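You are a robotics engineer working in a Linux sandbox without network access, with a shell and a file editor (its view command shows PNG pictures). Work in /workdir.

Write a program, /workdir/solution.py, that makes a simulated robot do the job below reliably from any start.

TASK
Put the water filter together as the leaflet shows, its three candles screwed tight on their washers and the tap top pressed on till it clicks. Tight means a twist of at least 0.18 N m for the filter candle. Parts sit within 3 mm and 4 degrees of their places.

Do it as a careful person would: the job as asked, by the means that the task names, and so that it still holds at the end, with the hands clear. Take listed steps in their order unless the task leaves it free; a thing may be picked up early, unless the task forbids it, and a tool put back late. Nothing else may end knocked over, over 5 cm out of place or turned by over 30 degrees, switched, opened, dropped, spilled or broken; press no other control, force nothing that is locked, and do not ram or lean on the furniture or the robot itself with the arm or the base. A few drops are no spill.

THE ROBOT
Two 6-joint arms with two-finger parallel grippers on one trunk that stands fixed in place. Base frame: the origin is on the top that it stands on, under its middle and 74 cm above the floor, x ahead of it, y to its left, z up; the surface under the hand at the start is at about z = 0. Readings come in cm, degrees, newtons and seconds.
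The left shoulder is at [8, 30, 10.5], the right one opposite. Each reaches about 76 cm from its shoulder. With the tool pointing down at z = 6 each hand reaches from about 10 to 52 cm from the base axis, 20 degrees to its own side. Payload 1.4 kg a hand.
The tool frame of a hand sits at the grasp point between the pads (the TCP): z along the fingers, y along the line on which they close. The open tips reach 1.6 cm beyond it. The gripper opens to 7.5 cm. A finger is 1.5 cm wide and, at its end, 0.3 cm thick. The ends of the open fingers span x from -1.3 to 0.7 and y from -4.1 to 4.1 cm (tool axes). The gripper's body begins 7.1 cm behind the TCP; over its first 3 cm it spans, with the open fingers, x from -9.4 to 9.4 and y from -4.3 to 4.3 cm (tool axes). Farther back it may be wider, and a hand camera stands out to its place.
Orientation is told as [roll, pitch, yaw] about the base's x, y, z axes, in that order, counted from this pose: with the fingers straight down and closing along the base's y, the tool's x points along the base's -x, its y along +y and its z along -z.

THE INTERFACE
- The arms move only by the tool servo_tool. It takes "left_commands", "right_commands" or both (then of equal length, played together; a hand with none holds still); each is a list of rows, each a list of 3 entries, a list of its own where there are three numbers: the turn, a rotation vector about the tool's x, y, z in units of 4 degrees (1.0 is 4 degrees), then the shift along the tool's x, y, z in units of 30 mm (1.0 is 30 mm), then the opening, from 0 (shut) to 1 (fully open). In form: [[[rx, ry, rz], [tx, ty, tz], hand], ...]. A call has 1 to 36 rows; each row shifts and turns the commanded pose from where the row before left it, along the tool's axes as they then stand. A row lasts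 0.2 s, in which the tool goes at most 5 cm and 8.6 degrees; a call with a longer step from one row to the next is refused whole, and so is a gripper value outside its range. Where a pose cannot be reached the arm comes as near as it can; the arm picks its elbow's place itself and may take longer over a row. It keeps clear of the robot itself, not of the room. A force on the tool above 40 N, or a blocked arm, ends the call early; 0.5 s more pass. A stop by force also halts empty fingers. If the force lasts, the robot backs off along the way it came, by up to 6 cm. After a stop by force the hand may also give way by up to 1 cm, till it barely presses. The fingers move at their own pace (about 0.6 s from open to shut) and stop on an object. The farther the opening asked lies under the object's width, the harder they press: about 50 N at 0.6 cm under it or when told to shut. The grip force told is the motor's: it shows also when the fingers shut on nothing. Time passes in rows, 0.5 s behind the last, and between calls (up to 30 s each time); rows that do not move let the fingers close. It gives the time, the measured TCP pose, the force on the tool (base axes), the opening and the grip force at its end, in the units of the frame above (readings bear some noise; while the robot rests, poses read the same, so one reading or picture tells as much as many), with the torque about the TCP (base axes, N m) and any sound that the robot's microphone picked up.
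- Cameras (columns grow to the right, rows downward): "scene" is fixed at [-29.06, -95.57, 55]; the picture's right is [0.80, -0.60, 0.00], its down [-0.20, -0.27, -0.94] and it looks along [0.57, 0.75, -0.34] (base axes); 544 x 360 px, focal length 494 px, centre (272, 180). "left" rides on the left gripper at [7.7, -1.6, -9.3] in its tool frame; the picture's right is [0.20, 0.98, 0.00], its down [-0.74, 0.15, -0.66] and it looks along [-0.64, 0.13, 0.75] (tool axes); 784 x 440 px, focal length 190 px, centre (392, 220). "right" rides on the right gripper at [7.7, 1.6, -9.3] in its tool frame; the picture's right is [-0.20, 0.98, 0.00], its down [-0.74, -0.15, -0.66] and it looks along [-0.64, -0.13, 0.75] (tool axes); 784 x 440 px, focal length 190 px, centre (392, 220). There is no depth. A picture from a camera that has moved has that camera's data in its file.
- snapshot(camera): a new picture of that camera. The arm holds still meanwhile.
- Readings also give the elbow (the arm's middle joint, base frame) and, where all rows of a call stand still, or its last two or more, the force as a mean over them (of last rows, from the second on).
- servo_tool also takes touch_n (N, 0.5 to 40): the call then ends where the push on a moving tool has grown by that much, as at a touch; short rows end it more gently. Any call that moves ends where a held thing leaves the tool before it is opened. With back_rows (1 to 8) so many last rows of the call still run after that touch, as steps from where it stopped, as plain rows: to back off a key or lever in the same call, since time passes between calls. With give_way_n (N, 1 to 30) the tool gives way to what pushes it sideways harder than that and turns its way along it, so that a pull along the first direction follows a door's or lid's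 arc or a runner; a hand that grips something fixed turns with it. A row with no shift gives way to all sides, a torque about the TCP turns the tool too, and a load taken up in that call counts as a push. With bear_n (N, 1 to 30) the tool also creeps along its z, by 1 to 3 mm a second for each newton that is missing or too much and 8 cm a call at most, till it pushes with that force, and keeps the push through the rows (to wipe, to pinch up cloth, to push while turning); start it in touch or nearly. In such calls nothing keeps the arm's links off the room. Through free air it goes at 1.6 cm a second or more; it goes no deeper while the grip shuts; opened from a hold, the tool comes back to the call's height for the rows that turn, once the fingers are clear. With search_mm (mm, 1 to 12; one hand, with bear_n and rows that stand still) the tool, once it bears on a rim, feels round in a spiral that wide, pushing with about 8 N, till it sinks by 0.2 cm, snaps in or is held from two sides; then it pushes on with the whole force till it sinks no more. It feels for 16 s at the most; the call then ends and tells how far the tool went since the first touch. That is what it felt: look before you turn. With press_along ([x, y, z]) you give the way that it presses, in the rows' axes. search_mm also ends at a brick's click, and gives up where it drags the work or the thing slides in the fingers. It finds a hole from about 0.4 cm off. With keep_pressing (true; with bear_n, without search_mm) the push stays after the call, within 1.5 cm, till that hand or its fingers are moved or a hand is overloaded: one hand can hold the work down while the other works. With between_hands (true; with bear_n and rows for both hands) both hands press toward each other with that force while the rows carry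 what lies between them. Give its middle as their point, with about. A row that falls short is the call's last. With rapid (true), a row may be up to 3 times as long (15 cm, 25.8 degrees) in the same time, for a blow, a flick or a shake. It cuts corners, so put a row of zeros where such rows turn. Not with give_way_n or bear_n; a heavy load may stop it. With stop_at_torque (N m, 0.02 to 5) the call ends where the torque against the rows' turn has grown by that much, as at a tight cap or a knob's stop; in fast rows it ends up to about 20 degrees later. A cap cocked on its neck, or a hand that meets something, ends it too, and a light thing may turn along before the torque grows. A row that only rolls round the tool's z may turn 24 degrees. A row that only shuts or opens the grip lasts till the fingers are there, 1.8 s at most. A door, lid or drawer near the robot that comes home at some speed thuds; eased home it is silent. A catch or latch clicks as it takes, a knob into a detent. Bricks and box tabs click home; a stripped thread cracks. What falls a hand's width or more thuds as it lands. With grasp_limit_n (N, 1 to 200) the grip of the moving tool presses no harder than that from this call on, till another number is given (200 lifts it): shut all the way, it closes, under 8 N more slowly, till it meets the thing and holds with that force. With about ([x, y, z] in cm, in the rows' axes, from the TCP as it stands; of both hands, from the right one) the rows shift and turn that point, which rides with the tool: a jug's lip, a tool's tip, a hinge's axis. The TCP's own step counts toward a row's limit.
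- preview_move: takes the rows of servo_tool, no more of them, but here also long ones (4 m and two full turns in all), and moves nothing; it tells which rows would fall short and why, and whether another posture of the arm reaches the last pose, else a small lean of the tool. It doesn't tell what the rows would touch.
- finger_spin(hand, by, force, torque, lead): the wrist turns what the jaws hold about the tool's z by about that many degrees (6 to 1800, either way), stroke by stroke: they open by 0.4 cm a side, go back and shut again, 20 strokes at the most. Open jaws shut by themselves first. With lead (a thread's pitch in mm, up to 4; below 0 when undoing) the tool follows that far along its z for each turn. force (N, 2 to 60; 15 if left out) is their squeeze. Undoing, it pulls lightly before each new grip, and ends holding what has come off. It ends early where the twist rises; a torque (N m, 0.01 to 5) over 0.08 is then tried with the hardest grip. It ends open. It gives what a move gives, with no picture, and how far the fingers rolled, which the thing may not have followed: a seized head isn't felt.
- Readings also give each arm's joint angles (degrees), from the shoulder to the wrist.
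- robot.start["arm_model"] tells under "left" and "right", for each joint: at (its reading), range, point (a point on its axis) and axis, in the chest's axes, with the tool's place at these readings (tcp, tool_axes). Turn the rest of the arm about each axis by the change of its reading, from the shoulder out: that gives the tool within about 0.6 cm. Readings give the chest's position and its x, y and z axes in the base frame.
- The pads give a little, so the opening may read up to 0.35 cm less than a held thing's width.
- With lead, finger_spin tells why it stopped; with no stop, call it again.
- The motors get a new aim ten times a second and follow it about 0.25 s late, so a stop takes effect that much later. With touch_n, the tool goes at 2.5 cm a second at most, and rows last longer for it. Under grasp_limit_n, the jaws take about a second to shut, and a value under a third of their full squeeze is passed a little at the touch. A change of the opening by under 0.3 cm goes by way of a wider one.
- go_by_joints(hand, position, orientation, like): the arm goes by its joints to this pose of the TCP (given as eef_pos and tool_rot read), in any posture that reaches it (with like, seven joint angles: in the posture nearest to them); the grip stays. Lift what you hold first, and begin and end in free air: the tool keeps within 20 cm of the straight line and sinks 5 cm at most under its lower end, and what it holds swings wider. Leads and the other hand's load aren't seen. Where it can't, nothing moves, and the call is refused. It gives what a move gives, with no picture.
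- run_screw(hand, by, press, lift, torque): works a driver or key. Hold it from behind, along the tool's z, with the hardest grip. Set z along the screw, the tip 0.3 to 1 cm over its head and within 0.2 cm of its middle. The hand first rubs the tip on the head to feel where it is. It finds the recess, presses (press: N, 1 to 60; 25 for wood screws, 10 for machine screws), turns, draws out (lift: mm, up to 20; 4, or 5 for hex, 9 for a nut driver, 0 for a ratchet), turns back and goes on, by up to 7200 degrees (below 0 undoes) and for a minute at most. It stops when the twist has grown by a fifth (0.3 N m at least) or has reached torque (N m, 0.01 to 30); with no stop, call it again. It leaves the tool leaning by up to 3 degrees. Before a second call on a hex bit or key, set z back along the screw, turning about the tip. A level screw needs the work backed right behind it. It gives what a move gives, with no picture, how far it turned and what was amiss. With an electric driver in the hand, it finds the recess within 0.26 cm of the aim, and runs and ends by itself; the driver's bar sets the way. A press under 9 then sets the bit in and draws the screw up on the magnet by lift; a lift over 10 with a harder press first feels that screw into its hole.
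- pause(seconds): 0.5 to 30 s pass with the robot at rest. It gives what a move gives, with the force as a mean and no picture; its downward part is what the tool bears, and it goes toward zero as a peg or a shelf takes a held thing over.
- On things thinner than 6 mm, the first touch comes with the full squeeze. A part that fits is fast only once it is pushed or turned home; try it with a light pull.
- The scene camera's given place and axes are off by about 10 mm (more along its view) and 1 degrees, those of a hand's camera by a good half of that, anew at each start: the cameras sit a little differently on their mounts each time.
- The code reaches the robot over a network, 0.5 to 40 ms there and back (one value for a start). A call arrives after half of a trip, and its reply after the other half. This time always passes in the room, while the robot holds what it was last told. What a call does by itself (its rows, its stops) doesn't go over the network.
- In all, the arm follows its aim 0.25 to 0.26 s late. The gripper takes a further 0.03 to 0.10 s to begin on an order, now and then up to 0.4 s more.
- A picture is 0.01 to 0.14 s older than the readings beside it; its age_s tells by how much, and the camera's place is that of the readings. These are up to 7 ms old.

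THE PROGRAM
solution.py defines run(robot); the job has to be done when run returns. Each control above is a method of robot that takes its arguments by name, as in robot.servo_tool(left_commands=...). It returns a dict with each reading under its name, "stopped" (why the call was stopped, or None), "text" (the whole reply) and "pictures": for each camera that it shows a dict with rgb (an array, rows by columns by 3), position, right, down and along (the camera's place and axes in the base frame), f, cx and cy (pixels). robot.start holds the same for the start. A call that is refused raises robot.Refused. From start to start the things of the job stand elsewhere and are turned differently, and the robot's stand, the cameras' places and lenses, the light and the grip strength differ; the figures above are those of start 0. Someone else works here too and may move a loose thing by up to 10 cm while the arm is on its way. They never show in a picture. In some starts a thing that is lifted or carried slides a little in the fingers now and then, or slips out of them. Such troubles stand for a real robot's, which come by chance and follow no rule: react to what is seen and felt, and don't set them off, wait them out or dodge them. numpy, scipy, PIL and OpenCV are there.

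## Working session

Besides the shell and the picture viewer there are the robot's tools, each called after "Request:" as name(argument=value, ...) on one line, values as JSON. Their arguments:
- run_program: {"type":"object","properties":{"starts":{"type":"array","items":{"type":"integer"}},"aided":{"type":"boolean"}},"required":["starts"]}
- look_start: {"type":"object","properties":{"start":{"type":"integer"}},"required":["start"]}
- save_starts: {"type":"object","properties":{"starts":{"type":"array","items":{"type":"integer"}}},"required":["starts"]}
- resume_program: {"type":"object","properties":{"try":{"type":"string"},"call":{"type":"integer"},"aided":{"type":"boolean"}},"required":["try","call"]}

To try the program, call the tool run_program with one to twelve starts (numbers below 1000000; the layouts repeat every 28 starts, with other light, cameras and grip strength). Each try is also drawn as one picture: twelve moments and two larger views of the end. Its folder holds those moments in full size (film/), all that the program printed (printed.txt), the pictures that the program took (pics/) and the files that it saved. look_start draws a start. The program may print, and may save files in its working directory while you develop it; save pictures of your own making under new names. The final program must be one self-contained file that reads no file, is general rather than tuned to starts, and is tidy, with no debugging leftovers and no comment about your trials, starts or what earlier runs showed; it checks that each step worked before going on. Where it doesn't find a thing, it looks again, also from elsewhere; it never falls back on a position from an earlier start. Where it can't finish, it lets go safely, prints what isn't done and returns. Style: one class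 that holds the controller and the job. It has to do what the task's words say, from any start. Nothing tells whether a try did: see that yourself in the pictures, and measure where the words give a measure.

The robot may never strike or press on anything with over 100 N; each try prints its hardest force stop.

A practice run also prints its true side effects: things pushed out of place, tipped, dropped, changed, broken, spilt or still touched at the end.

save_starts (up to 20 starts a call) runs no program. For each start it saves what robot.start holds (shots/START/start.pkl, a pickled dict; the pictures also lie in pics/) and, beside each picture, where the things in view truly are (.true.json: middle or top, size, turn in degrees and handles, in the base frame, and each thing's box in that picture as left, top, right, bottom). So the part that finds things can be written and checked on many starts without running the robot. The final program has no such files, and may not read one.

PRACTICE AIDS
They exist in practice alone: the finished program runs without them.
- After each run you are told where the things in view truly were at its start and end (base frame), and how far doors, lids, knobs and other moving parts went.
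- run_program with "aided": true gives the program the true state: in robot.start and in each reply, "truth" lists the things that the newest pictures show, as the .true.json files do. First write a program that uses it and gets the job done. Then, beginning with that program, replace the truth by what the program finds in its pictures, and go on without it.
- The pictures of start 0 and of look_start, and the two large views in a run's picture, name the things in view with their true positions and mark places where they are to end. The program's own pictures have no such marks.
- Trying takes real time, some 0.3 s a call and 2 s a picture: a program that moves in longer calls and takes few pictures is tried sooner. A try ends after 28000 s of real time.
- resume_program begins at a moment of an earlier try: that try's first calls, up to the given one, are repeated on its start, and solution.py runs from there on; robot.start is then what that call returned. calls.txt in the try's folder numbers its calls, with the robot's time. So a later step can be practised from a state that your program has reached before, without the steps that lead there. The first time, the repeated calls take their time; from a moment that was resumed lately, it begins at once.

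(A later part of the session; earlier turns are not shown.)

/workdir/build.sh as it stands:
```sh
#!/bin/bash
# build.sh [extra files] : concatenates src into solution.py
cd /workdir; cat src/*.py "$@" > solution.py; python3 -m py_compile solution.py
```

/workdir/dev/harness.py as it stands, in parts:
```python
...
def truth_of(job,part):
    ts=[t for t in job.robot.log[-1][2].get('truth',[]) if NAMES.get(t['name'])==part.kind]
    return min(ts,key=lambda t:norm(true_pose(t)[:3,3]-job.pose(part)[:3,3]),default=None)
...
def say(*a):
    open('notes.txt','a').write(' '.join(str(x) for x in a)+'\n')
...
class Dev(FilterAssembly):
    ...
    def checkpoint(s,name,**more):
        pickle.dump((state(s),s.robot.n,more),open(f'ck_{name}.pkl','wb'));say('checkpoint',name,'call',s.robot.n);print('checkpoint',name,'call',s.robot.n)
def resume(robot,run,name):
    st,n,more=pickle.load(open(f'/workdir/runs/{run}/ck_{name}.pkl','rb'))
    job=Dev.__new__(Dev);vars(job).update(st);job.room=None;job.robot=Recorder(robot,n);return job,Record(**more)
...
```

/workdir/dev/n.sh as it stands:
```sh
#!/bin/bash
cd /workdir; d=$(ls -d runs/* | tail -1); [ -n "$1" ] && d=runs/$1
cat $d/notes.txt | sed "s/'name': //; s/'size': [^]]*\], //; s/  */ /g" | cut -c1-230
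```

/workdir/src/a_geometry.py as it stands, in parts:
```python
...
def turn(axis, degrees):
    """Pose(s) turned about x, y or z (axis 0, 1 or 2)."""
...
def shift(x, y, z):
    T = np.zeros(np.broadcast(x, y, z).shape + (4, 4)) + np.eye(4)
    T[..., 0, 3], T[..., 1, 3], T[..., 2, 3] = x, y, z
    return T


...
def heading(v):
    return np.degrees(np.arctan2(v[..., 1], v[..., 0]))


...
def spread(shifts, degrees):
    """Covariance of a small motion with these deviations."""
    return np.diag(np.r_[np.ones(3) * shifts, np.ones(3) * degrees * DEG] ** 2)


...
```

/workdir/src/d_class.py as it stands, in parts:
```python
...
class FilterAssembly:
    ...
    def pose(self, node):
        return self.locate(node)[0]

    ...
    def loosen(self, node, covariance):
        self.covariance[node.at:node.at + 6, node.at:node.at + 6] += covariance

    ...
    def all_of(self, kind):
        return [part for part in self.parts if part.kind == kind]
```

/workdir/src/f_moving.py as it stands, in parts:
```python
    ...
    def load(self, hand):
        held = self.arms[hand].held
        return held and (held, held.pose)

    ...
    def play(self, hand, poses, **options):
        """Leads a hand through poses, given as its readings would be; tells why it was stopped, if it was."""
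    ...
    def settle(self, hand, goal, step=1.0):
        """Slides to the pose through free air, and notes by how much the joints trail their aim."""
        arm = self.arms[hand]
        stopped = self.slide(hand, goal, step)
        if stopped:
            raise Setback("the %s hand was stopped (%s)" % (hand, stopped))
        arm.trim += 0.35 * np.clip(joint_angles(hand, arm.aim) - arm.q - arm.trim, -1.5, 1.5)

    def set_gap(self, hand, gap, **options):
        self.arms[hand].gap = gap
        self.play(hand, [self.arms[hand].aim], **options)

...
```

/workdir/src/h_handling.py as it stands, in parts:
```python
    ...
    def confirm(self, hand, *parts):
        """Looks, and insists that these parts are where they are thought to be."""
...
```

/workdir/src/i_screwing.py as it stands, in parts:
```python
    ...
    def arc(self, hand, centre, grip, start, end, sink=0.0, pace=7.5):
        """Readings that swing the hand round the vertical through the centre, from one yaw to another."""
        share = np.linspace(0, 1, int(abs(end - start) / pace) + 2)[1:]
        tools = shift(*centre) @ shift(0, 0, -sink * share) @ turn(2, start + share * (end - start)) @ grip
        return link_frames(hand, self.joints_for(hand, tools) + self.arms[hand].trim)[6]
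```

```bash
cd /workdir && dev/n.sh
```

```text
([37.4, 5.0, 22.1], 17.8, -93.0, 0, 'base', ([39.7, 5.0], -90.0, 0), 'F', [2.0, -1.1, 3.7], 'T', [0.36, 0.02, 0.03])
([37.4, 5.0, 22.0], 17.8, -93.0, 0, 'base', ([39.7, 5.0], -90.0, 0), 'F', [0.7, -1.4, 0.1], 'T', [-0.02, -0.02, 0.05])
64.0 20.0 -100.0 129.70925973680176
224 look left [('candle', 'n121 sh0.71 col0.96 sur1 ok')]
226 look left [('candle', 'n127 sh0.59 col0.96 sur1 ok')]
checkpoint ready call 227
shut ([37.4, 4.9, 22.0], 17.8, -93.0, 0, 'base', ([39.7, 5.0], -90.0, 0), 'F', [-0.6, 0.7, 0.3], 'T', [-0.06, -0.04, 0.01]) 18.6
0 turn -40.0 ([37.4, 4.9, 22.0], 17.8, -153.0, 0, 'base', ([39.7, 5.0], -90.0, 0), 'F', [0.6, -1.0, -0.5], 'T', [-0.05, -0.05, 0.08])
0 turn -100.0 ([37.3, 4.9, 21.9], 17.7, 147.0, 0, 'base', ([39.7, 5.0], -90.0, 0), 'F', [-1.3, 0.7, 0.7], 'T', [0.0, 0.06, 0.05])
232 look left [('candle', 'n126 sh0.52 col0.96 sur4 BAD')]
234 look left [('candle', 'n128 sh0.64 col0.95 sur1 ok')]
[-4.18 -0. 2.43]
shut ([37.3, 5.0, 21.9], 17.7, 148.0, 0, 'base', ([39.7, 5.0], -90.0, 0), 'F', [0.0, 0.8, 0.1], 'T', [-0.05, -0.07, 0.02]) 18.9
1 turn -40.0 ([37.4, 5.0, 21.9], 17.7, 88.0, 0, 'base', ([39.7, 5.0], -90.0, 0), 'F', [0.7, -0.4, 0.0], 'T', [-0.03, -0.03, 0.07])
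1 turn -100.0 ([37.3, 4.9, 21.9], 17.7, 28.0, 0, 'base', ([39.7, 5.0], -90.0, 0), 'F', [-2.0, -1.3, 0.3], 'T', [-0.07, -0.01, 0.01])
240 look left [('candle', 'n129 sh0.52 col0.94 sur4 BAD')]
242 look left [('candle', 'n131 sh0.61 col0.95 sur0 ok')]
[-4.19 0. 2.36]
shut ([37.3, 5.0, 21.9], 17.7, 28.0, 0, 'base', ([39.7, 5.0], -90.0, 0), 'F', [0.5, -0.4, -0.7], 'T', [0.02, -0.01, 0.03]) 18.8
2 turn -40.0 ([37.3, 4.9, 21.8], 17.6, -32.0, 0, 'base', ([39.7, 5.0], -90.0, 0), 'F', [1.4, -1.1, 1.2], 'T', [0.02, 0.09, 0.03])
2 turn -100.0 ([37.3, 4.9, 21.8], 17.6, -92.0, 0, 'base', ([39.7, 5.0], -90.0, 0), 'F', [-1.2, -0.4, -1.1], 'T', [0.02, 0.07, 0.03])
248 look left [('candle', 'n124 sh0.51 col0.96 sur5 BAD')]
250 look left [('candle', 'n126 sh0.64 col0.96 sur1 ok')]
[-4.19 -0. 2.3 ]
shut ([37.3, 4.9, 21.8], 17.6, -93.0, 0, 'base', ([39.7, 5.0], -90.0, 0), 'F', [0.8, -2.4, 1.8], 'T', [0.03, 0.07, 0.02]) 19.2
3 turn -40.0 ([37.3, 4.9, 21.8], 17.6, -152.0, 0, 'base', ([39.7, 5.0], -90.0, 0), 'F', [-0.5, 0.5, -0.1], 'T', [-0.05, -0.03, 0.0])
3 turn -100.0 ([37.3, 4.9, 21.7], 17.5, 147.0, 0, 'base', ([39.7, 5.0], -90.0, 0), 'F', [-2.5, -0.9, -0.1], 'T', [0.1, -0.03, 0.05])
256 look left [('candle', 'n131 sh0.54 col0.96 sur4 BAD')]
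258 look left [('candle', 'n124 sh0.63 col0.95 sur1 ok')]
[-4.19 0. 2.24]
shut ([37.3, 5.0, 21.7], 17.5, 147.0, 0, 'base', ([39.7, 5.0], -90.0, 0), 'F', [0.6, 0.0, 0.3], 'T', [-0.05, 0.0, 0.03]) 19.1
4 turn -40.0 ([37.3, 5.0, 21.7], 17.5, 88.0, 0, 'base', ([39.7, 5.0], -90.0, 0), 'F', [-2.3, -0.1, -0.1], 'T', [0.18, -0.15, 0.05])
4 turn -100.0 ([37.3, 4.9, 21.7], 17.5, 27.0, 0, 'base', ([39.7, 5.0], -90.0, 0), 'F', [-1.3, 0.5, 0.5], 'T', [-0.03, 0.0, 0.06])
264 look left [('candle', 'n126 sh0.50 col0.96 sur4 BAD')]
266 look left [('candle', 'n122 sh0.64 col0.95 sur1 ok')]
[-4.19 -0. 2.17]
checkpoint end call 267
```

```bash
cd /workdir && cat > dev/x5.py <<'E'
def tr(job,part):
    t=truth_of(job,part);b=truth_of(job,job.all_of('base')[0]);r=job.reply;d=truth_of(job,job.all_of('deck')[0])
    return (t['centre'],t['foot_top_z'][0],t['yaw'],t['tilt'],'deck',d['yaw'],d['tilt'],'base',b and (b['centre'][:2],b['yaw'],b['tilt']),'F',r['left_contact_force'],'T',r['left_torque'],round(heading(job.pose('left')[:2,1])-90,1))
@guarded
def run(robot,box):
    job,m=resume(robot,'013_start0','end');box.append(job);hand='left';arm=job.arms[hand];part=[p for p in job.all_of('candle') if p.parent][0]
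    st=pickle.load(open('/workdir/runs/013_start0/ck_ready.pkl','rb'))[2]['st']
    tool=lambda up:shift(*job.pose(part)[:3,3]+[0,0,up])@turn(2,st.start)@st.grip
    for k in range(7):
        c=job.pose(part)[:3,3];job.checkpoint(f's{k}',part=part,st=st)
        job.set_gap(hand,0,grasp_limit_n=20);say('shut',tr(job,part),job.reply['left_grip_force'])
        ys=np.linspace(st.start,st.end,2 if k<3 else 7);stop=None
        for a,b in zip(ys,ys[1:]):
            stop=job.play(hand,job.arc(hand,c-[0,0,.1],st.grip,a,b),stop_at_torque=.3);say(k,'turn',b,tr(job,part))
            if stop: break
        job.set_gap(hand,4.2);job.confirm(hand,part)
        if stop or abs(truth_of(job,job.all_of('base')[0])['yaw']+90)>5: break
        job.play(hand,job.arc(hand,c,st.grip,st.end,st.start));job.loosen(part,spread([0,0,.1],0));job.confirm(hand,part);job.settle(hand,tool(0));say(part.pose[:3,3])
E
./build.sh dev/harness.py dev/x5.py
```

```text
(no output)
```

Request:
resume_program(try="013_start0", call=267, aided=true)

```text
start 0: the program ran to its end; ended at 352 s after 37 calls; force stops 0; side effects: none; picture: runs/014_start0/film.png
truly, at the start (base frame, cm): water filter base middle [39.7, 5.0, 8.8], turned -90.0 degrees; tap seal middle [14.9, 20.3, 1.3], turned -97.0 degrees; candle deck middle [33.4, 37.1, 2.1], turned 26.0 degrees; sealing washer middle [31.2, -11.0, 0.4], turned 179.0 degrees; sealing washer middle [11.5, 5.6, 0.4], turned 3.0 degrees; sealing washer middle [15.1, -2.4, 0.4], turned -176.0 degrees; upper tank middle [58.7, 30.9, 5.6], turned -97.0 degrees; filter lid middle [30.5, -25.5, 1.4], turned -90.0 degrees; strainer cup middle [47.4, -11.7, 1.4], turned 20.0 degrees; filler cap middle [46.6, -24.1, 1.5],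 turned -148.0 degrees; filter candle middle [26.1, 19.4, 4.2], turned -81.0 degrees; filter candle middle [21.0, 8.3, 4.2], turned -37.0 degrees; filter candle middle [12.6, -11.6, 4.2], turned 104.0 degrees; idli mould middle [46.5, -42.3, 2.1], turned -110.0 degrees; idli mould middle [30.0, -43.3, 2.1], turned -55.0 degrees; water filter leaflet middle [66.9, -19.4, 13.3], turned -89.0 degrees
truly, at the end (base frame, cm): water filter base middle [39.7, 5.0, 8.8], turned -90.0 degrees; candle deck middle [41.1, 5.7, 17.4], turned 31.0 degrees; sealing washer middle [37.3, 4.9, 16.8], turned 43.0 degrees; sealing washer middle [43.7, 1.4, 16.8], turned -146.0 degrees; upper tank middle [58.7, 30.9, 5.6], turned -97.0 degrees; filter lid middle [30.5, -25.5, 1.4], turned -90.0 degrees; strainer cup middle [47.4, -11.7, 1.4], turned 20.0 degrees; filler cap middle [46.6, -24.1, 1.5], turned -148.0 degrees; tap top middle [29.3, 4.9, 8.7], turned -169.0 degrees; filter candle middle [37.3, 4.9, 21.4], turned -101.0 degrees; filter candle middle [21.0, 8.3, 4.2], turned -37.0 degrees; filter candle middle [12.6, -11.6, 4.2], turned 104.0 degrees; idli mould middle [30.0, -43.3, 2.1], turned -55.0 degrees; idli mould middle [27.9, -59.0, 2.1], turned -90.0 degrees; water filter leaflet middle [66.9, -19.4, 13.3], turned -89.0 degrees; idli mould middle [46.5, -42.3, 2.1], turned -110.0 degrees
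checkpoint s0 call 267
checkpoint s1 call 274
checkpoint s2 call 281
checkpoint s3 call 288
checkpoint s4 call 300
checkpoint end call 304
```

```bash
cd /workdir && dev/n.sh | grep -v look
```

```text
checkpoint s0 call 267
shut ([37.3, 4.9, 21.7], 17.5, 27.0, 0, 'deck', 30.0, 0, 'base', ([39.7, 5.0], -90.0, 0), 'F', [0.2, 0.0, 0.0], 'T', [-0.05, -0.01, 0.03], np.float64(20.0)) 19.2
0 turn -100.0 ([37.3, 4.9, 21.6], 17.4, -93.0, 0, 'deck', 30.0, 0, 'base', ([39.7, 5.0], -90.0, 0), 'F', [-2.0, 1.2, 0.5], 'T', [-0.01, -0.06, 0.01], np.float64(-100.1))
[-4.19 -0. 2.13]
checkpoint s1 call 274
shut ([37.3, 4.9, 21.6], 17.4, -93.0, 0, 'deck', 30.0, 0, 'base', ([39.7, 5.0], -90.0, 0), 'F', [-0.8, 0.5, 0.7], 'T', [-0.05, 0.01, 0.0], np.float64(20.0)) 19.0
1 turn -100.0 ([37.3, 4.9, 21.5], 17.3, 147.0, 0, 'deck', 30.0, 0, 'base', ([39.7, 5.0], -90.0, 0), 'F', [-2.8, 0.0, 0.4], 'T', [0.01, -0.15, 0.02], np.float64(-100.2))
[-4.19 -0. 2.04]
checkpoint s2 call 281
shut ([37.3, 4.9, 21.5], 17.3, 148.0, 0, 'deck', 30.0, 0, 'base', ([39.7, 5.0], -90.0, 0), 'F', [0.2, 0.7, -0.3], 'T', [-0.07, -0.06, 0.03], np.float64(20.4)) 19.6
2 turn -100.0 ([37.3, 4.9, 21.5], 17.3, 28.0, 0, 'deck', 30.0, 0, 'base', ([39.7, 5.0], -90.0, 0), 'F', [-3.1, 0.8, 0.3], 'T', [-0.04, -0.15, 0.03], np.float64(-100.2))
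[-4.19 -0.01 1.98]
checkpoint s3 call 288
shut ([37.3, 4.9, 21.5], 17.3, 27.0, 0, 'deck', 30.0, 0, 'base', ([39.7, 5.0], -90.0, 0), 'F', [-0.4, 0.8, 0.3], 'T', [-0.02, -0.01, 0.0], np.float64(20.2)) 19.4
3 turn 0.0 ([37.3, 4.9, 21.5], 17.3, 8.0, 0, 'deck', 30.0, 0, 'base', ([39.7, 5.0], -90.0, 0), 'F', [-0.2, -1.7, 2.0], 'T', [0.07, -0.09, 0.08], np.float64(0.8))
3 turn -20.0 ([37.3, 4.9, 21.4], 17.2, -12.0, 0, 'deck', 30.0, 0, 'base', ([39.7, 5.0], -90.0, 0), 'F', [1.4, -0.4, 2.0], 'T', [0.04, 0.07, 0.01], np.float64(-19.3))
3 turn -40.0 ([37.3, 4.9, 21.4], 17.2, -32.0, 0, 'deck', 30.0, 0, 'base', ([39.7, 5.0], -90.0, 0), 'F', [-1.2, 1.5, 0.7], 'T', [-0.12, -0.03, 0.0], np.float64(-39.5))
3 turn -60.0 ([37.3, 4.9, 21.4], 17.2, -52.0, 0, 'deck', 30.0, 0, 'base', ([39.7, 5.0], -90.0, 0), 'F', [-1.5, 1.6, -0.2], 'T', [0.12, 0.02, -0.01], np.float64(-59.7))
3 turn -80.0 ([37.3, 4.9, 21.4], 17.2, -72.0, 0, 'deck', 30.0, 0, 'base', ([39.7, 5.0], -90.0, 0), 'F', [-1.4, 0.9, 0.4], 'T', [0.05, 0.02, 0.03], np.float64(-79.5))
3 turn -100.0 ([37.3, 4.9, 21.4], 17.2, -92.0, 0, 'deck', 30.0, 0, 'base', ([39.7, 5.0], -90.0, 0), 'F', [-2.6, 1.0, -0.7], 'T', [-0.02, -0.09, 0.03], np.float64(-99.8))
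[-4.19 -0.01 1.92]
checkpoint s4 call 300
shut ([37.3, 4.9, 21.4], 17.2, -92.0, 0, 'deck', 30.0, 0, 'base', ([39.7, 5.0], -90.0, 0), 'F', [-0.5, 1.9, -1.0], 'T', [-0.11, -0.08, 0.0], np.float64(20.4)) 18.7
302 servo_tool HEARD None STOPPED stopped in row 3 (left hand): the torque grew by the amount asked; the commanded pose is now the measured one
4 turn 0.0 ([37.3, 4.9, 21.4], 17.2, -101.0, 0, 'deck', 31.0, 0, 'base', ([39.7, 5.0], -90.0, 0), 'F', [0.4, 0.4, -1.4], 'T', [0.06, -0.01, -0.09], np.float64(7.3))
checkpoint end call 304
```

```bash
cd /workdir && cat > dev/x5.py <<'E'
def tr(job,part):
    t=truth_of(job,part);b=truth_of(job,job.all_of('base')[0]);r=job.reply;d=truth_of(job,job.all_of('deck')[0])
    return (t['foot_top_z'][0],t['yaw'],t['tilt'],'deck',d['yaw'],d['tilt'],'base',b and (b['centre'][:2],b['yaw'],b['tilt']),'F',r['left_contact_force'],'T',r['left_torque'],float(round(heading(job.pose('left')[:2,1])-90,1)))
@guarded
def run(robot,box):
    job,m=resume(robot,'014_start0','s4');box.append(job);hand='left';arm=job.arms[hand];part=m.part;st=m.st
    c=job.pose(part)[:3,3]
    job.set_gap(hand,0,grasp_limit_n=20);say('shut',tr(job,part),job.reply['left_grip_force'])
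    ys=st.start-np.r_[np.arange(0,30,3),np.arange(30,91,10)]
    for a,b in zip(ys,ys[1:]):
        stop=job.play(hand,job.arc(hand,c-[0,0,.1],st.grip,a,b));say('turn',b,tr(job,part))
    job.set_gap(hand,4.2);job.confirm(hand,part)
E
./build.sh dev/harness.py dev/x5.py
```

```text
(no output)
```

Request:
resume_program(try="014_start0", call=300, aided=true)

```text
start 0: the program ran to its end; ended at 364 s after 19 calls; force stops 0; side effects: none; picture: runs/015_start0/film.png
truly, at the start (base frame, cm): water filter base middle [39.7, 5.0, 8.8], turned -90.0 degrees; tap seal middle [14.9, 20.3, 1.3], turned -97.0 degrees; candle deck middle [33.4, 37.1, 2.1], turned 26.0 degrees; sealing washer middle [31.2, -11.0, 0.4], turned 179.0 degrees; sealing washer middle [11.5, 5.6, 0.4], turned 3.0 degrees; sealing washer middle [15.1, -2.4, 0.4], turned -176.0 degrees; upper tank middle [58.7, 30.9, 5.6], turned -97.0 degrees; filter lid middle [30.5, -25.5, 1.4], turned -90.0 degrees; strainer cup middle [47.4, -11.7, 1.4], turned 20.0 degrees; filler cap middle [46.6, -24.1, 1.5], turned -148.0 degrees; filter candle middle [26.1, 19.4, 4.2], turned -81.0 degrees; filter candle middle [21.0, 8.3, 4.2], turned -37.0 degrees; filter candle middle [12.6, -11.6, 4.2], turned 104.0 degrees; idli mould middle [46.5, -42.3, 2.1], turned -110.0 degrees; idli mould middle [30.0, -43.3, 2.1], turned -55.0 degrees; water filter leaflet middle [66.9, -19.4, 13.3], turned -89.0 degrees
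truly, at the end (base frame, cm): water filter base middle [39.7, 5.0, 8.8], turned -90.0 degrees; candle deck middle [41.1, 5.7, 17.4], turned 30.0 degrees; sealing washer middle [43.8, 8.6, 18.0], turned -158.0 degrees; sealing washer middle [37.3, 5.0, 16.8], turned 42.0 degrees; sealing washer middle [43.6, 1.3, 16.8], turned -147.0 degrees; upper tank middle [58.7, 30.9, 5.6], turned -97.0 degrees; filter lid middle [30.5, -25.5, 1.4], turned -90.0 degrees; strainer cup middle [47.4, -11.7, 1.4], turned 20.0 degrees; filler cap middle [46.6, -24.1, 1.5], turned -148.0 degrees; tap top middle [29.3, 5.0, 8.7], turned -169.0 degrees; filter candle middle [37.3, 5.0, 21.4], turned -103.0 degrees; filter candle middle [21.0, 8.3, 4.2], turned -37.0 degrees; filter candle middle [12.6, -11.6, 4.2], turned 104.0 degrees; idli mould middle [30.0, -43.3, 2.1], turned -55.0 degrees; idli mould middle [27.9, -59.0, 2.1], turned -90.0 degrees; water filter leaflet middle [66.9, -19.4, 13.3], turned -89.0 degrees
checkpoint end call 319
```

```bash
cd /workdir && dev/n.sh | grep -v look
```

```text
shut (17.2, -93.0, 0, 'deck', 30.0, 0, 'base', ([39.7, 5.0], -90.0, 0), 'F', [-0.6, 1.8, -0.5], 'T', [-0.02, -0.03, 0.02], 20.3) 18.6
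turn 17.0 (17.2, -95.0, 0, 'deck', 30.0, 0, 'base', ([39.7, 5.0], -90.0, 0), 'F', [0.1, -1.7, 0.9], 'T', [0.09, 0.06, 0.01], 17.6)
turn 14.0 (17.2, -98.0, 0, 'deck', 30.0, 0, 'base', ([39.7, 5.0], -90.0, 0), 'F', [0.1, -1.9, 0.6], 'T', [-0.01, -0.01, 0.08], 14.4)
turn 11.0 (17.2, -100.0, 0, 'deck', 30.0, 0, 'base', ([39.7, 5.0], -90.0, 0), 'F', [0.2, 0.5, 0.1], 'T', [0.04, -0.15, 0.11], 12.1)
turn 8.0 (17.2, -102.0, 0, 'deck', 30.0, 0, 'base', ([39.7, 5.0], -90.0, 0), 'F', [-0.2, 0.1, 0.6], 'T', [-0.02, -0.05, 0.12], 9.2)
turn 5.0 (17.2, -102.0, 0, 'deck', 30.0, 0, 'base', ([39.7, 5.0], -90.0, 0), 'F', [0.2, -0.2, 0.9], 'T', [-0.06, -0.11, 0.12], 6.3)
turn 2.0 (17.2, -102.0, 0, 'deck', 30.0, 0, 'base', ([39.7, 5.0], -90.0, 0), 'F', [0.5, -1.5, 1.1], 'T', [-0.04, 0.03, 0.25], 3.3)
turn -1.0 (17.2, -102.0, 0, 'deck', 30.0, 0, 'base', ([39.7, 5.0], -90.0, 0), 'F', [1.2, -0.9, 1.5], 'T', [-0.08, 0.02, 0.11], 0.2)
turn -4.0 (17.2, -102.0, 0, 'deck', 30.0, 0, 'base', ([39.7, 5.0], -90.0, 0), 'F', [0.8, -0.5, 0.3], 'T', [-0.13, 0.0, 0.13], -2.7)
turn -7.0 (17.2, -102.0, 0, 'deck', 30.0, 0, 'base', ([39.7, 5.0], -90.0, 0), 'F', [0.9, -0.8, 1.4], 'T', [0.07, -0.09, 0.24], -5.4)
turn -10.0 (17.2, -103.0, 0, 'deck', 30.0, 0, 'base', ([39.7, 5.0], -90.0, 0), 'F', [0.9, -2.0, 0.4], 'T', [-0.06, -0.03, 0.15], -8.4)
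turn -20.0 (17.2, -103.0, 0, 'deck', 30.0, 0, 'base', ([39.7, 5.0], -90.0, 0), 'F', [-0.2, -1.4, -0.2], 'T', [0.04, -0.05, 0.29], -18.6)
turn -30.0 (17.2, -103.0, 0, 'deck', 30.0, 0, 'base', ([39.7, 5.0], -90.0, 0), 'F', [1.0, 0.6, -0.9], 'T', [-0.03, -0.04, 0.1], -28.5)
turn -40.0 (17.2, -103.0, 0, 'deck', 30.0, 0, 'base', ([39.7, 5.0], -90.0, 0), 'F', [0.7, 0.9, 0.7], 'T', [-0.07, 0.05, 0.07], -38.4)
turn -50.0 (17.2, -103.0, 0, 'deck', 30.0, 0, 'base', ([39.7, 5.0], -90.0, 0), 'F', [0.1, -0.8, -0.1], 'T', [0.03, 0.0, 0.16], -48.8)
turn -60.0 (17.2, -103.0, 0, 'deck', 30.0, 0, 'base', ([39.7, 5.0], -90.0, 0), 'F', [0.7, -0.3, -0.3], 'T', [-0.04, 0.04, 0.13], -58.7)
turn -70.0 (17.2, -103.0, 0, 'deck', 30.0, 0, 'base', ([39.7, 5.0], -90.0, 0), 'F', [1.1, -1.8, 0.2], 'T', [0.13, -0.11, 0.36], -68.4)
checkpoint end call 319
```

```bash
cd /workdir && ls runs/015_start0/film runs/015_start0/*.jpg; python3 - <<'E'
import pickle,cv2,numpy as np
for run in ('013','014','015'):
  L=pickle.load(open(f'runs/{run}_start0/log.pkl','rb'));last=None
  for n,(name,kw,r) in enumerate(L):
    w=[(t['centre'],t['tilt']) for t in r.get('truth',[]) if t['name']=='sealing washer' and t['centre'][1]>7]
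    if w and w!=last: print(run,n,name,w);last=w
E
```

```text
runs/015_start0/o0319.jpg

runs/015_start0/film:
00_298s.png
01_298s.png
02_316s.png
03_316s.png
04_316s.png
05_333s.png
06_333s.png
07_351s.png
08_351s.png
09_351s.png
10_364s.png
11_364s.png
013 0 start [([43.8, 8.6, 18.0], 23)]
013 12 servo_tool [([43.8, 8.5, 18.0], 23)]
013 18 servo_tool [([43.7, 8.7, 18.0], 23)]
013 19 servo_tool [([43.8, 8.6, 18.0], 23)]
013 20 servo_tool [([43.8, 8.5, 18.0], 23)]
013 26 servo_tool [([43.8, 8.6, 18.0], 23)]
013 27 servo_tool [([43.8, 8.5, 18.0], 23)]
013 28 servo_tool [([43.7, 8.5, 18.0], 23)]
013 29 servo_tool [([43.8, 8.5, 18.0], 23)]
013 42 servo_tool [([43.7, 8.6, 18.0], 23)]
013 43 servo_tool [([43.8, 8.6, 18.0], 23)]
013 44 servo_tool [([43.8, 8.5, 18.0], 23)]
014 0 start [([43.8, 8.5, 18.0], 23)]
014 2 servo_tool [([43.7, 8.5, 18.0], 23)]
014 11 snapshot [([43.8, 8.5, 18.0], 23)]
015 19 snapshot [([43.8, 8.6, 18.0], 23)]
```

View /workdir/runs/015_start0/film.png

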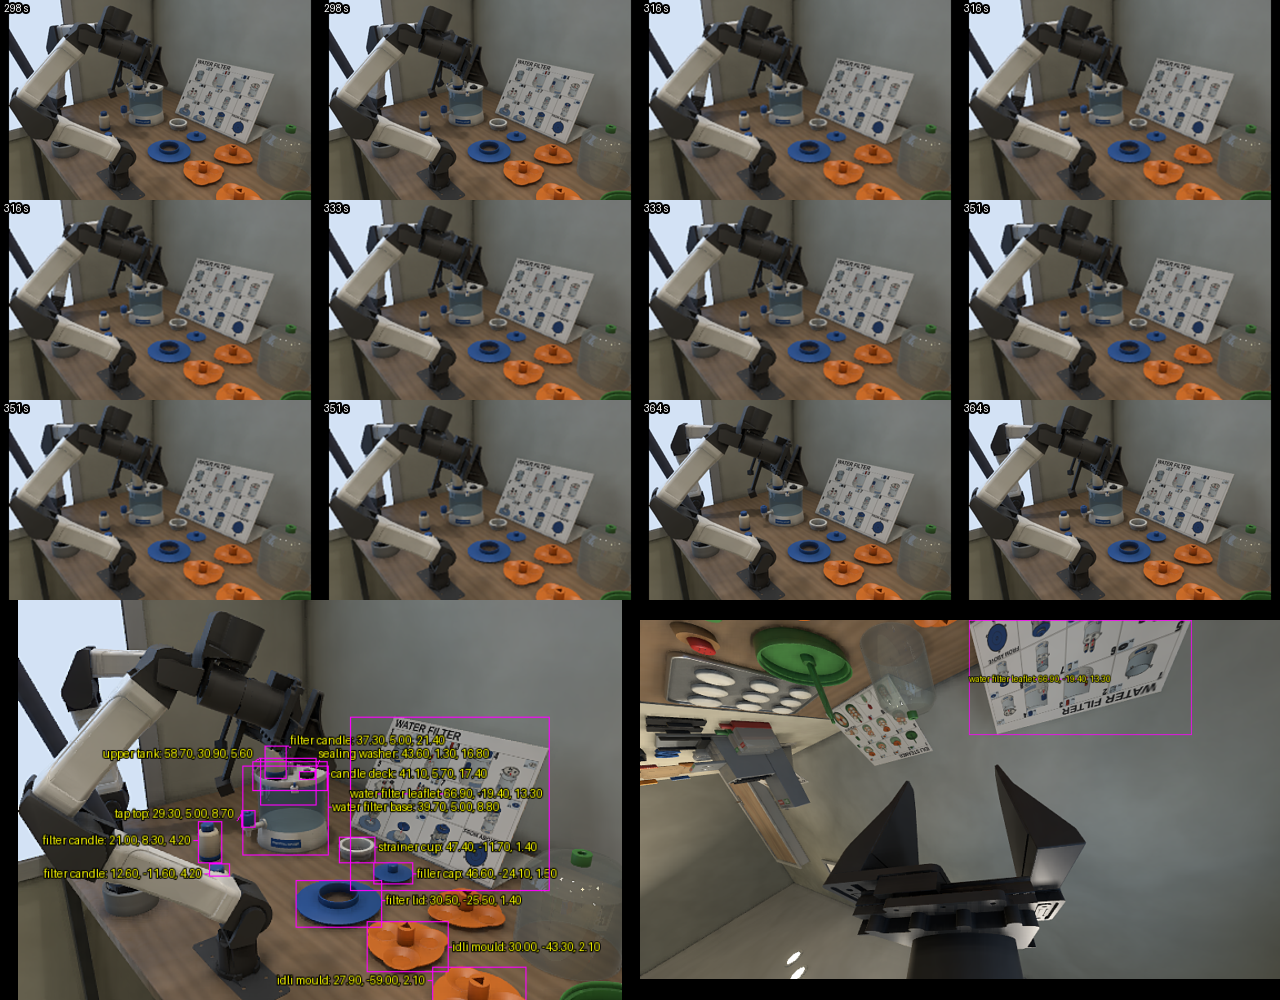

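```bash
cd /workdir && sed -i 's/grasp_limit_n=20/grasp_limit_n=200/; s/np.r_\[np.arange(0,30,3),np.arange(30,91,10)\]/np.r_[0,np.arange(6,34,2),np.arange(34,71,6)]/' dev/x5.py && ./build.sh dev/harness.py dev/x5.py
```

```text
(no output)
```

Request:
resume_program(try="014_start0", call=300, aided=true)

```text
start 0: the program ran to its end; ended at 366 s after 24 calls; force stops 0; side effects: wf candle0 is still touched; picture: runs/016_start0/film.png
truly, at the start (base frame, cm): water filter base middle [39.7, 5.0, 8.8], turned -90.0 degrees; tap seal middle [14.9, 20.3, 1.3], turned -97.0 degrees; candle deck middle [33.4, 37.1, 2.1], turned 26.0 degrees; sealing washer middle [31.2, -11.0, 0.4], turned 179.0 degrees; sealing washer middle [11.5, 5.6, 0.4], turned 3.0 degrees; sealing washer middle [15.1, -2.4, 0.4], turned -176.0 degrees; upper tank middle [58.7, 30.9, 5.6], turned -97.0 degrees; filter lid middle [30.5, -25.5, 1.4], turned -90.0 degrees; strainer cup middle [47.4, -11.7, 1.4], turned 20.0 degrees; filler cap middle [46.6, -24.1, 1.5], turned -148.0 degrees; filter candle middle [26.1, 19.4, 4.2], turned -81.0 degrees; filter candle middle [21.0, 8.3, 4.2], turned -37.0 degrees; filter candle middle [12.6, -11.6, 4.2], turned 104.0 degrees; idli mould middle [46.5, -42.3, 2.1], turned -110.0 degrees; idli mould middle [30.0, -43.3, 2.1], turned -55.0 degrees; water filter leaflet middle [66.9, -19.4, 13.3], turned -89.0 degrees
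truly, at the end (base frame, cm): water filter base middle [40.1, 5.7, 8.8], turned -99.0 degrees; candle deck middle [41.5, 6.2, 17.4], turned 20.0 degrees; sealing washer middle [44.6, 8.6, 18.0], turned -167.0 degrees; sealing washer middle [37.7, 6.1, 16.8], turned 33.0 degrees; sealing washer middle [43.3, 1.4, 16.8], turned -156.0 degrees; upper tank middle [58.7, 30.9, 5.6], turned -97.0 degrees; filter lid middle [30.5, -25.5, 1.4], turned -90.0 degrees; strainer cup middle [47.4, -11.7, 1.4], turned 20.0 degrees; filler cap middle [46.6, -24.1, 1.5], turned -148.0 degrees; tap top middle [29.8, 7.3, 8.7], turned -178.0 degrees; filter candle middle [37.7, 6.1, 21.4], turned -117.0 degrees; filter candle middle [21.0, 8.3, 4.2], turned -37.0 degrees; filter candle middle [12.6, -11.6, 4.2], turned 104.0 degrees; idli mould middle [30.0, -43.3, 2.1], turned -55.0 degrees; idli mould middle [27.9, -59.0, 2.1], turned -90.0 degrees; water filter leaflet middle [66.9, -19.4, 13.3], turned -89.0 degrees
Traceback (most recent call last):
  File "solution.py", line 1310, in run
    try: f(robot,box)
         ~^^^^^^^^^^^
  File "solution.py", line 1325, in run
    job.set_gap(hand,4.2);job.confirm(hand,part)
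                          ~~~~~~~~~~~^^^^^^^^^^^
  File "solution.py", line 1132, in confirm
    raise Setback("the %s is not where it was" % part.kind)
<run_path>.Setback: the candle is not where it was
checkpoint end call 324
```

```bash
cd /workdir && dev/n.sh | grep -v look
```

```text
shut (17.2, -92.0, 0, 'deck', 30.0, 0, 'base', ([39.7, 5.0], -90.0, 0), 'F', [-0.9, -0.1, -0.5], 'T', [-0.1, -0.11, 0.03], 20.4) 50.4
turn 14.0 (17.2, -98.0, 0, 'deck', 30.0, 0, 'base', ([39.7, 5.0], -90.0, 0), 'F', [-0.4, -1.4, 1.7], 'T', [-0.09, 0.17, 0.1], 14.5)
turn 12.0 (17.2, -100.0, 0, 'deck', 30.0, 0, 'base', ([39.7, 5.0], -90.0, 0), 'F', [1.7, -2.3, 0.3], 'T', [0.0, 0.01, 0.25], 12.7)
turn 10.0 (17.2, -101.0, 0, 'deck', 30.0, 0, 'base', ([39.7, 5.0], -90.0, 0), 'F', [0.6, -1.7, 2.6], 'T', [0.09, 0.17, 0.32], 10.8)
turn 8.0 (17.2, -103.0, 0, 'deck', 30.0, 0, 'base', ([39.7, 5.0], -90.0, 0), 'F', [0.6, -0.4, 1.3], 'T', [0.04, 0.11, 0.14], 9.2)
turn 6.0 (17.2, -105.0, 0, 'deck', 30.0, 0, 'base', ([39.7, 5.0], -90.0, 0), 'F', [-0.5, -0.4, 1.4], 'T', [-0.03, -0.12, 0.2], 7.4)
turn 4.0 (17.2, -105.0, 0, 'deck', 30.0, 0, 'base', ([39.7, 5.0], -90.0, 0), 'F', [-0.6, -1.9, 1.8], 'T', [0.01, -0.06, 0.28], 5.5)
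turn 2.0 (17.2, -106.0, 0, 'deck', 29.0, 0, 'base', ([39.7, 5.0], -90.0, 0), 'F', [-3.1, 0.4, -0.6], 'T', [-0.01, -0.16, 0.52], 4.0)
turn 0.0 (17.2, -107.0, 0, 'deck', 29.0, 0, 'base', ([39.7, 5.0], -91.0, 0), 'F', [-1.3, -2.3, 2.1], 'T', [0.0, 0.1, 0.55], 2.0)
turn -2.0 (17.2, -108.0, 0, 'deck', 28.0, 0, 'base', ([39.7, 5.1], -91.0, 0), 'F', [0.4, 1.2, 1.0], 'T', [0.05, -0.24, 0.22], 0.1)
turn -4.0 (17.2, -110.0, 0, 'deck', 27.0, 0, 'base', ([39.7, 5.2], -93.0, 0), 'F', [-0.5, -2.2, 1.1], 'T', [-0.06, 0.04, 0.42], -1.8)
turn -6.0 (17.2, -110.0, 0, 'deck', 26.0, 0, 'base', ([39.7, 5.3], -93.0, 0), 'F', [0.3, -0.6, 0.1], 'T', [-0.04, -0.06, 0.31], -3.2)
turn -8.0 (17.2, -111.0, 0, 'deck', 26.0, 0, 'base', ([39.7, 5.3], -94.0, 0), 'F', [-1.5, -0.7, 1.3], 'T', [0.01, 0.11, 0.61], -5.1)
turn -10.0 (17.2, -111.0, 0, 'deck', 25.0, 0, 'base', ([39.7, 5.3], -94.0, 0), 'F', [-0.9, 1.0, 1.6], 'T', [-0.1, 0.01, 0.34], -7.4)
turn -12.0 (17.2, -112.0, 0, 'deck', 25.0, 0, 'base', ([39.8, 5.4], -95.0, 0), 'F', [0.1, 0.0, 1.2], 'T', [-0.04, -0.04, 0.27], -9.3)
turn -14.0 (17.2, -112.0, 0, 'deck', 25.0, 0, 'base', ([39.8, 5.4], -95.0, 0), 'F', [-0.8, 0.8, 2.4], 'T', [-0.03, 0.0, 0.33], -11.0)
turn -20.0 (17.2, -112.0, 0, 'deck', 25.0, 0, 'base', ([39.8, 5.4], -95.0, 0), 'F', [-0.3, -0.2, 1.9], 'T', [-0.08, -0.04, 0.33], -16.8)
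turn -26.0 (17.2, -115.0, 0, 'deck', 22.0, 0, 'base', ([39.9, 5.6], -97.0, 0), 'F', [-2.2, 0.9, 2.2], 'T', [-0.12, 0.03, 0.36], -22.6)
turn -32.0 (17.2, -115.0, 0, 'deck', 22.0, 0, 'base', ([39.9, 5.6], -98.0, 0), 'F', [-0.2, 0.1, 3.0], 'T', [0.04, 0.06, 0.48], -28.5)
turn -38.0 (17.2, -115.0, 0, 'deck', 22.0, 0, 'base', ([39.9, 5.6], -98.0, 0), 'F', [-2.0, 2.1, 0.2], 'T', [-0.05, -0.03, 0.54], -34.6)
turn -44.0 (17.2, -117.0, 0, 'deck', 20.0, 0, 'base', ([40.0, 5.7], -99.0, 0), 'F', [-1.3, 1.7, 1.1], 'T', [-0.04, 0.03, 0.47], -40.3)
turn -50.0 (17.2, -117.0, 0, 'deck', 20.0, 0, 'base', ([40.1, 5.7], -99.0, 0), 'F', [-1.7, 1.8, -0.1], 'T', [-0.03, 0.06, 0.39], -46.1)
checkpoint end call 324
```

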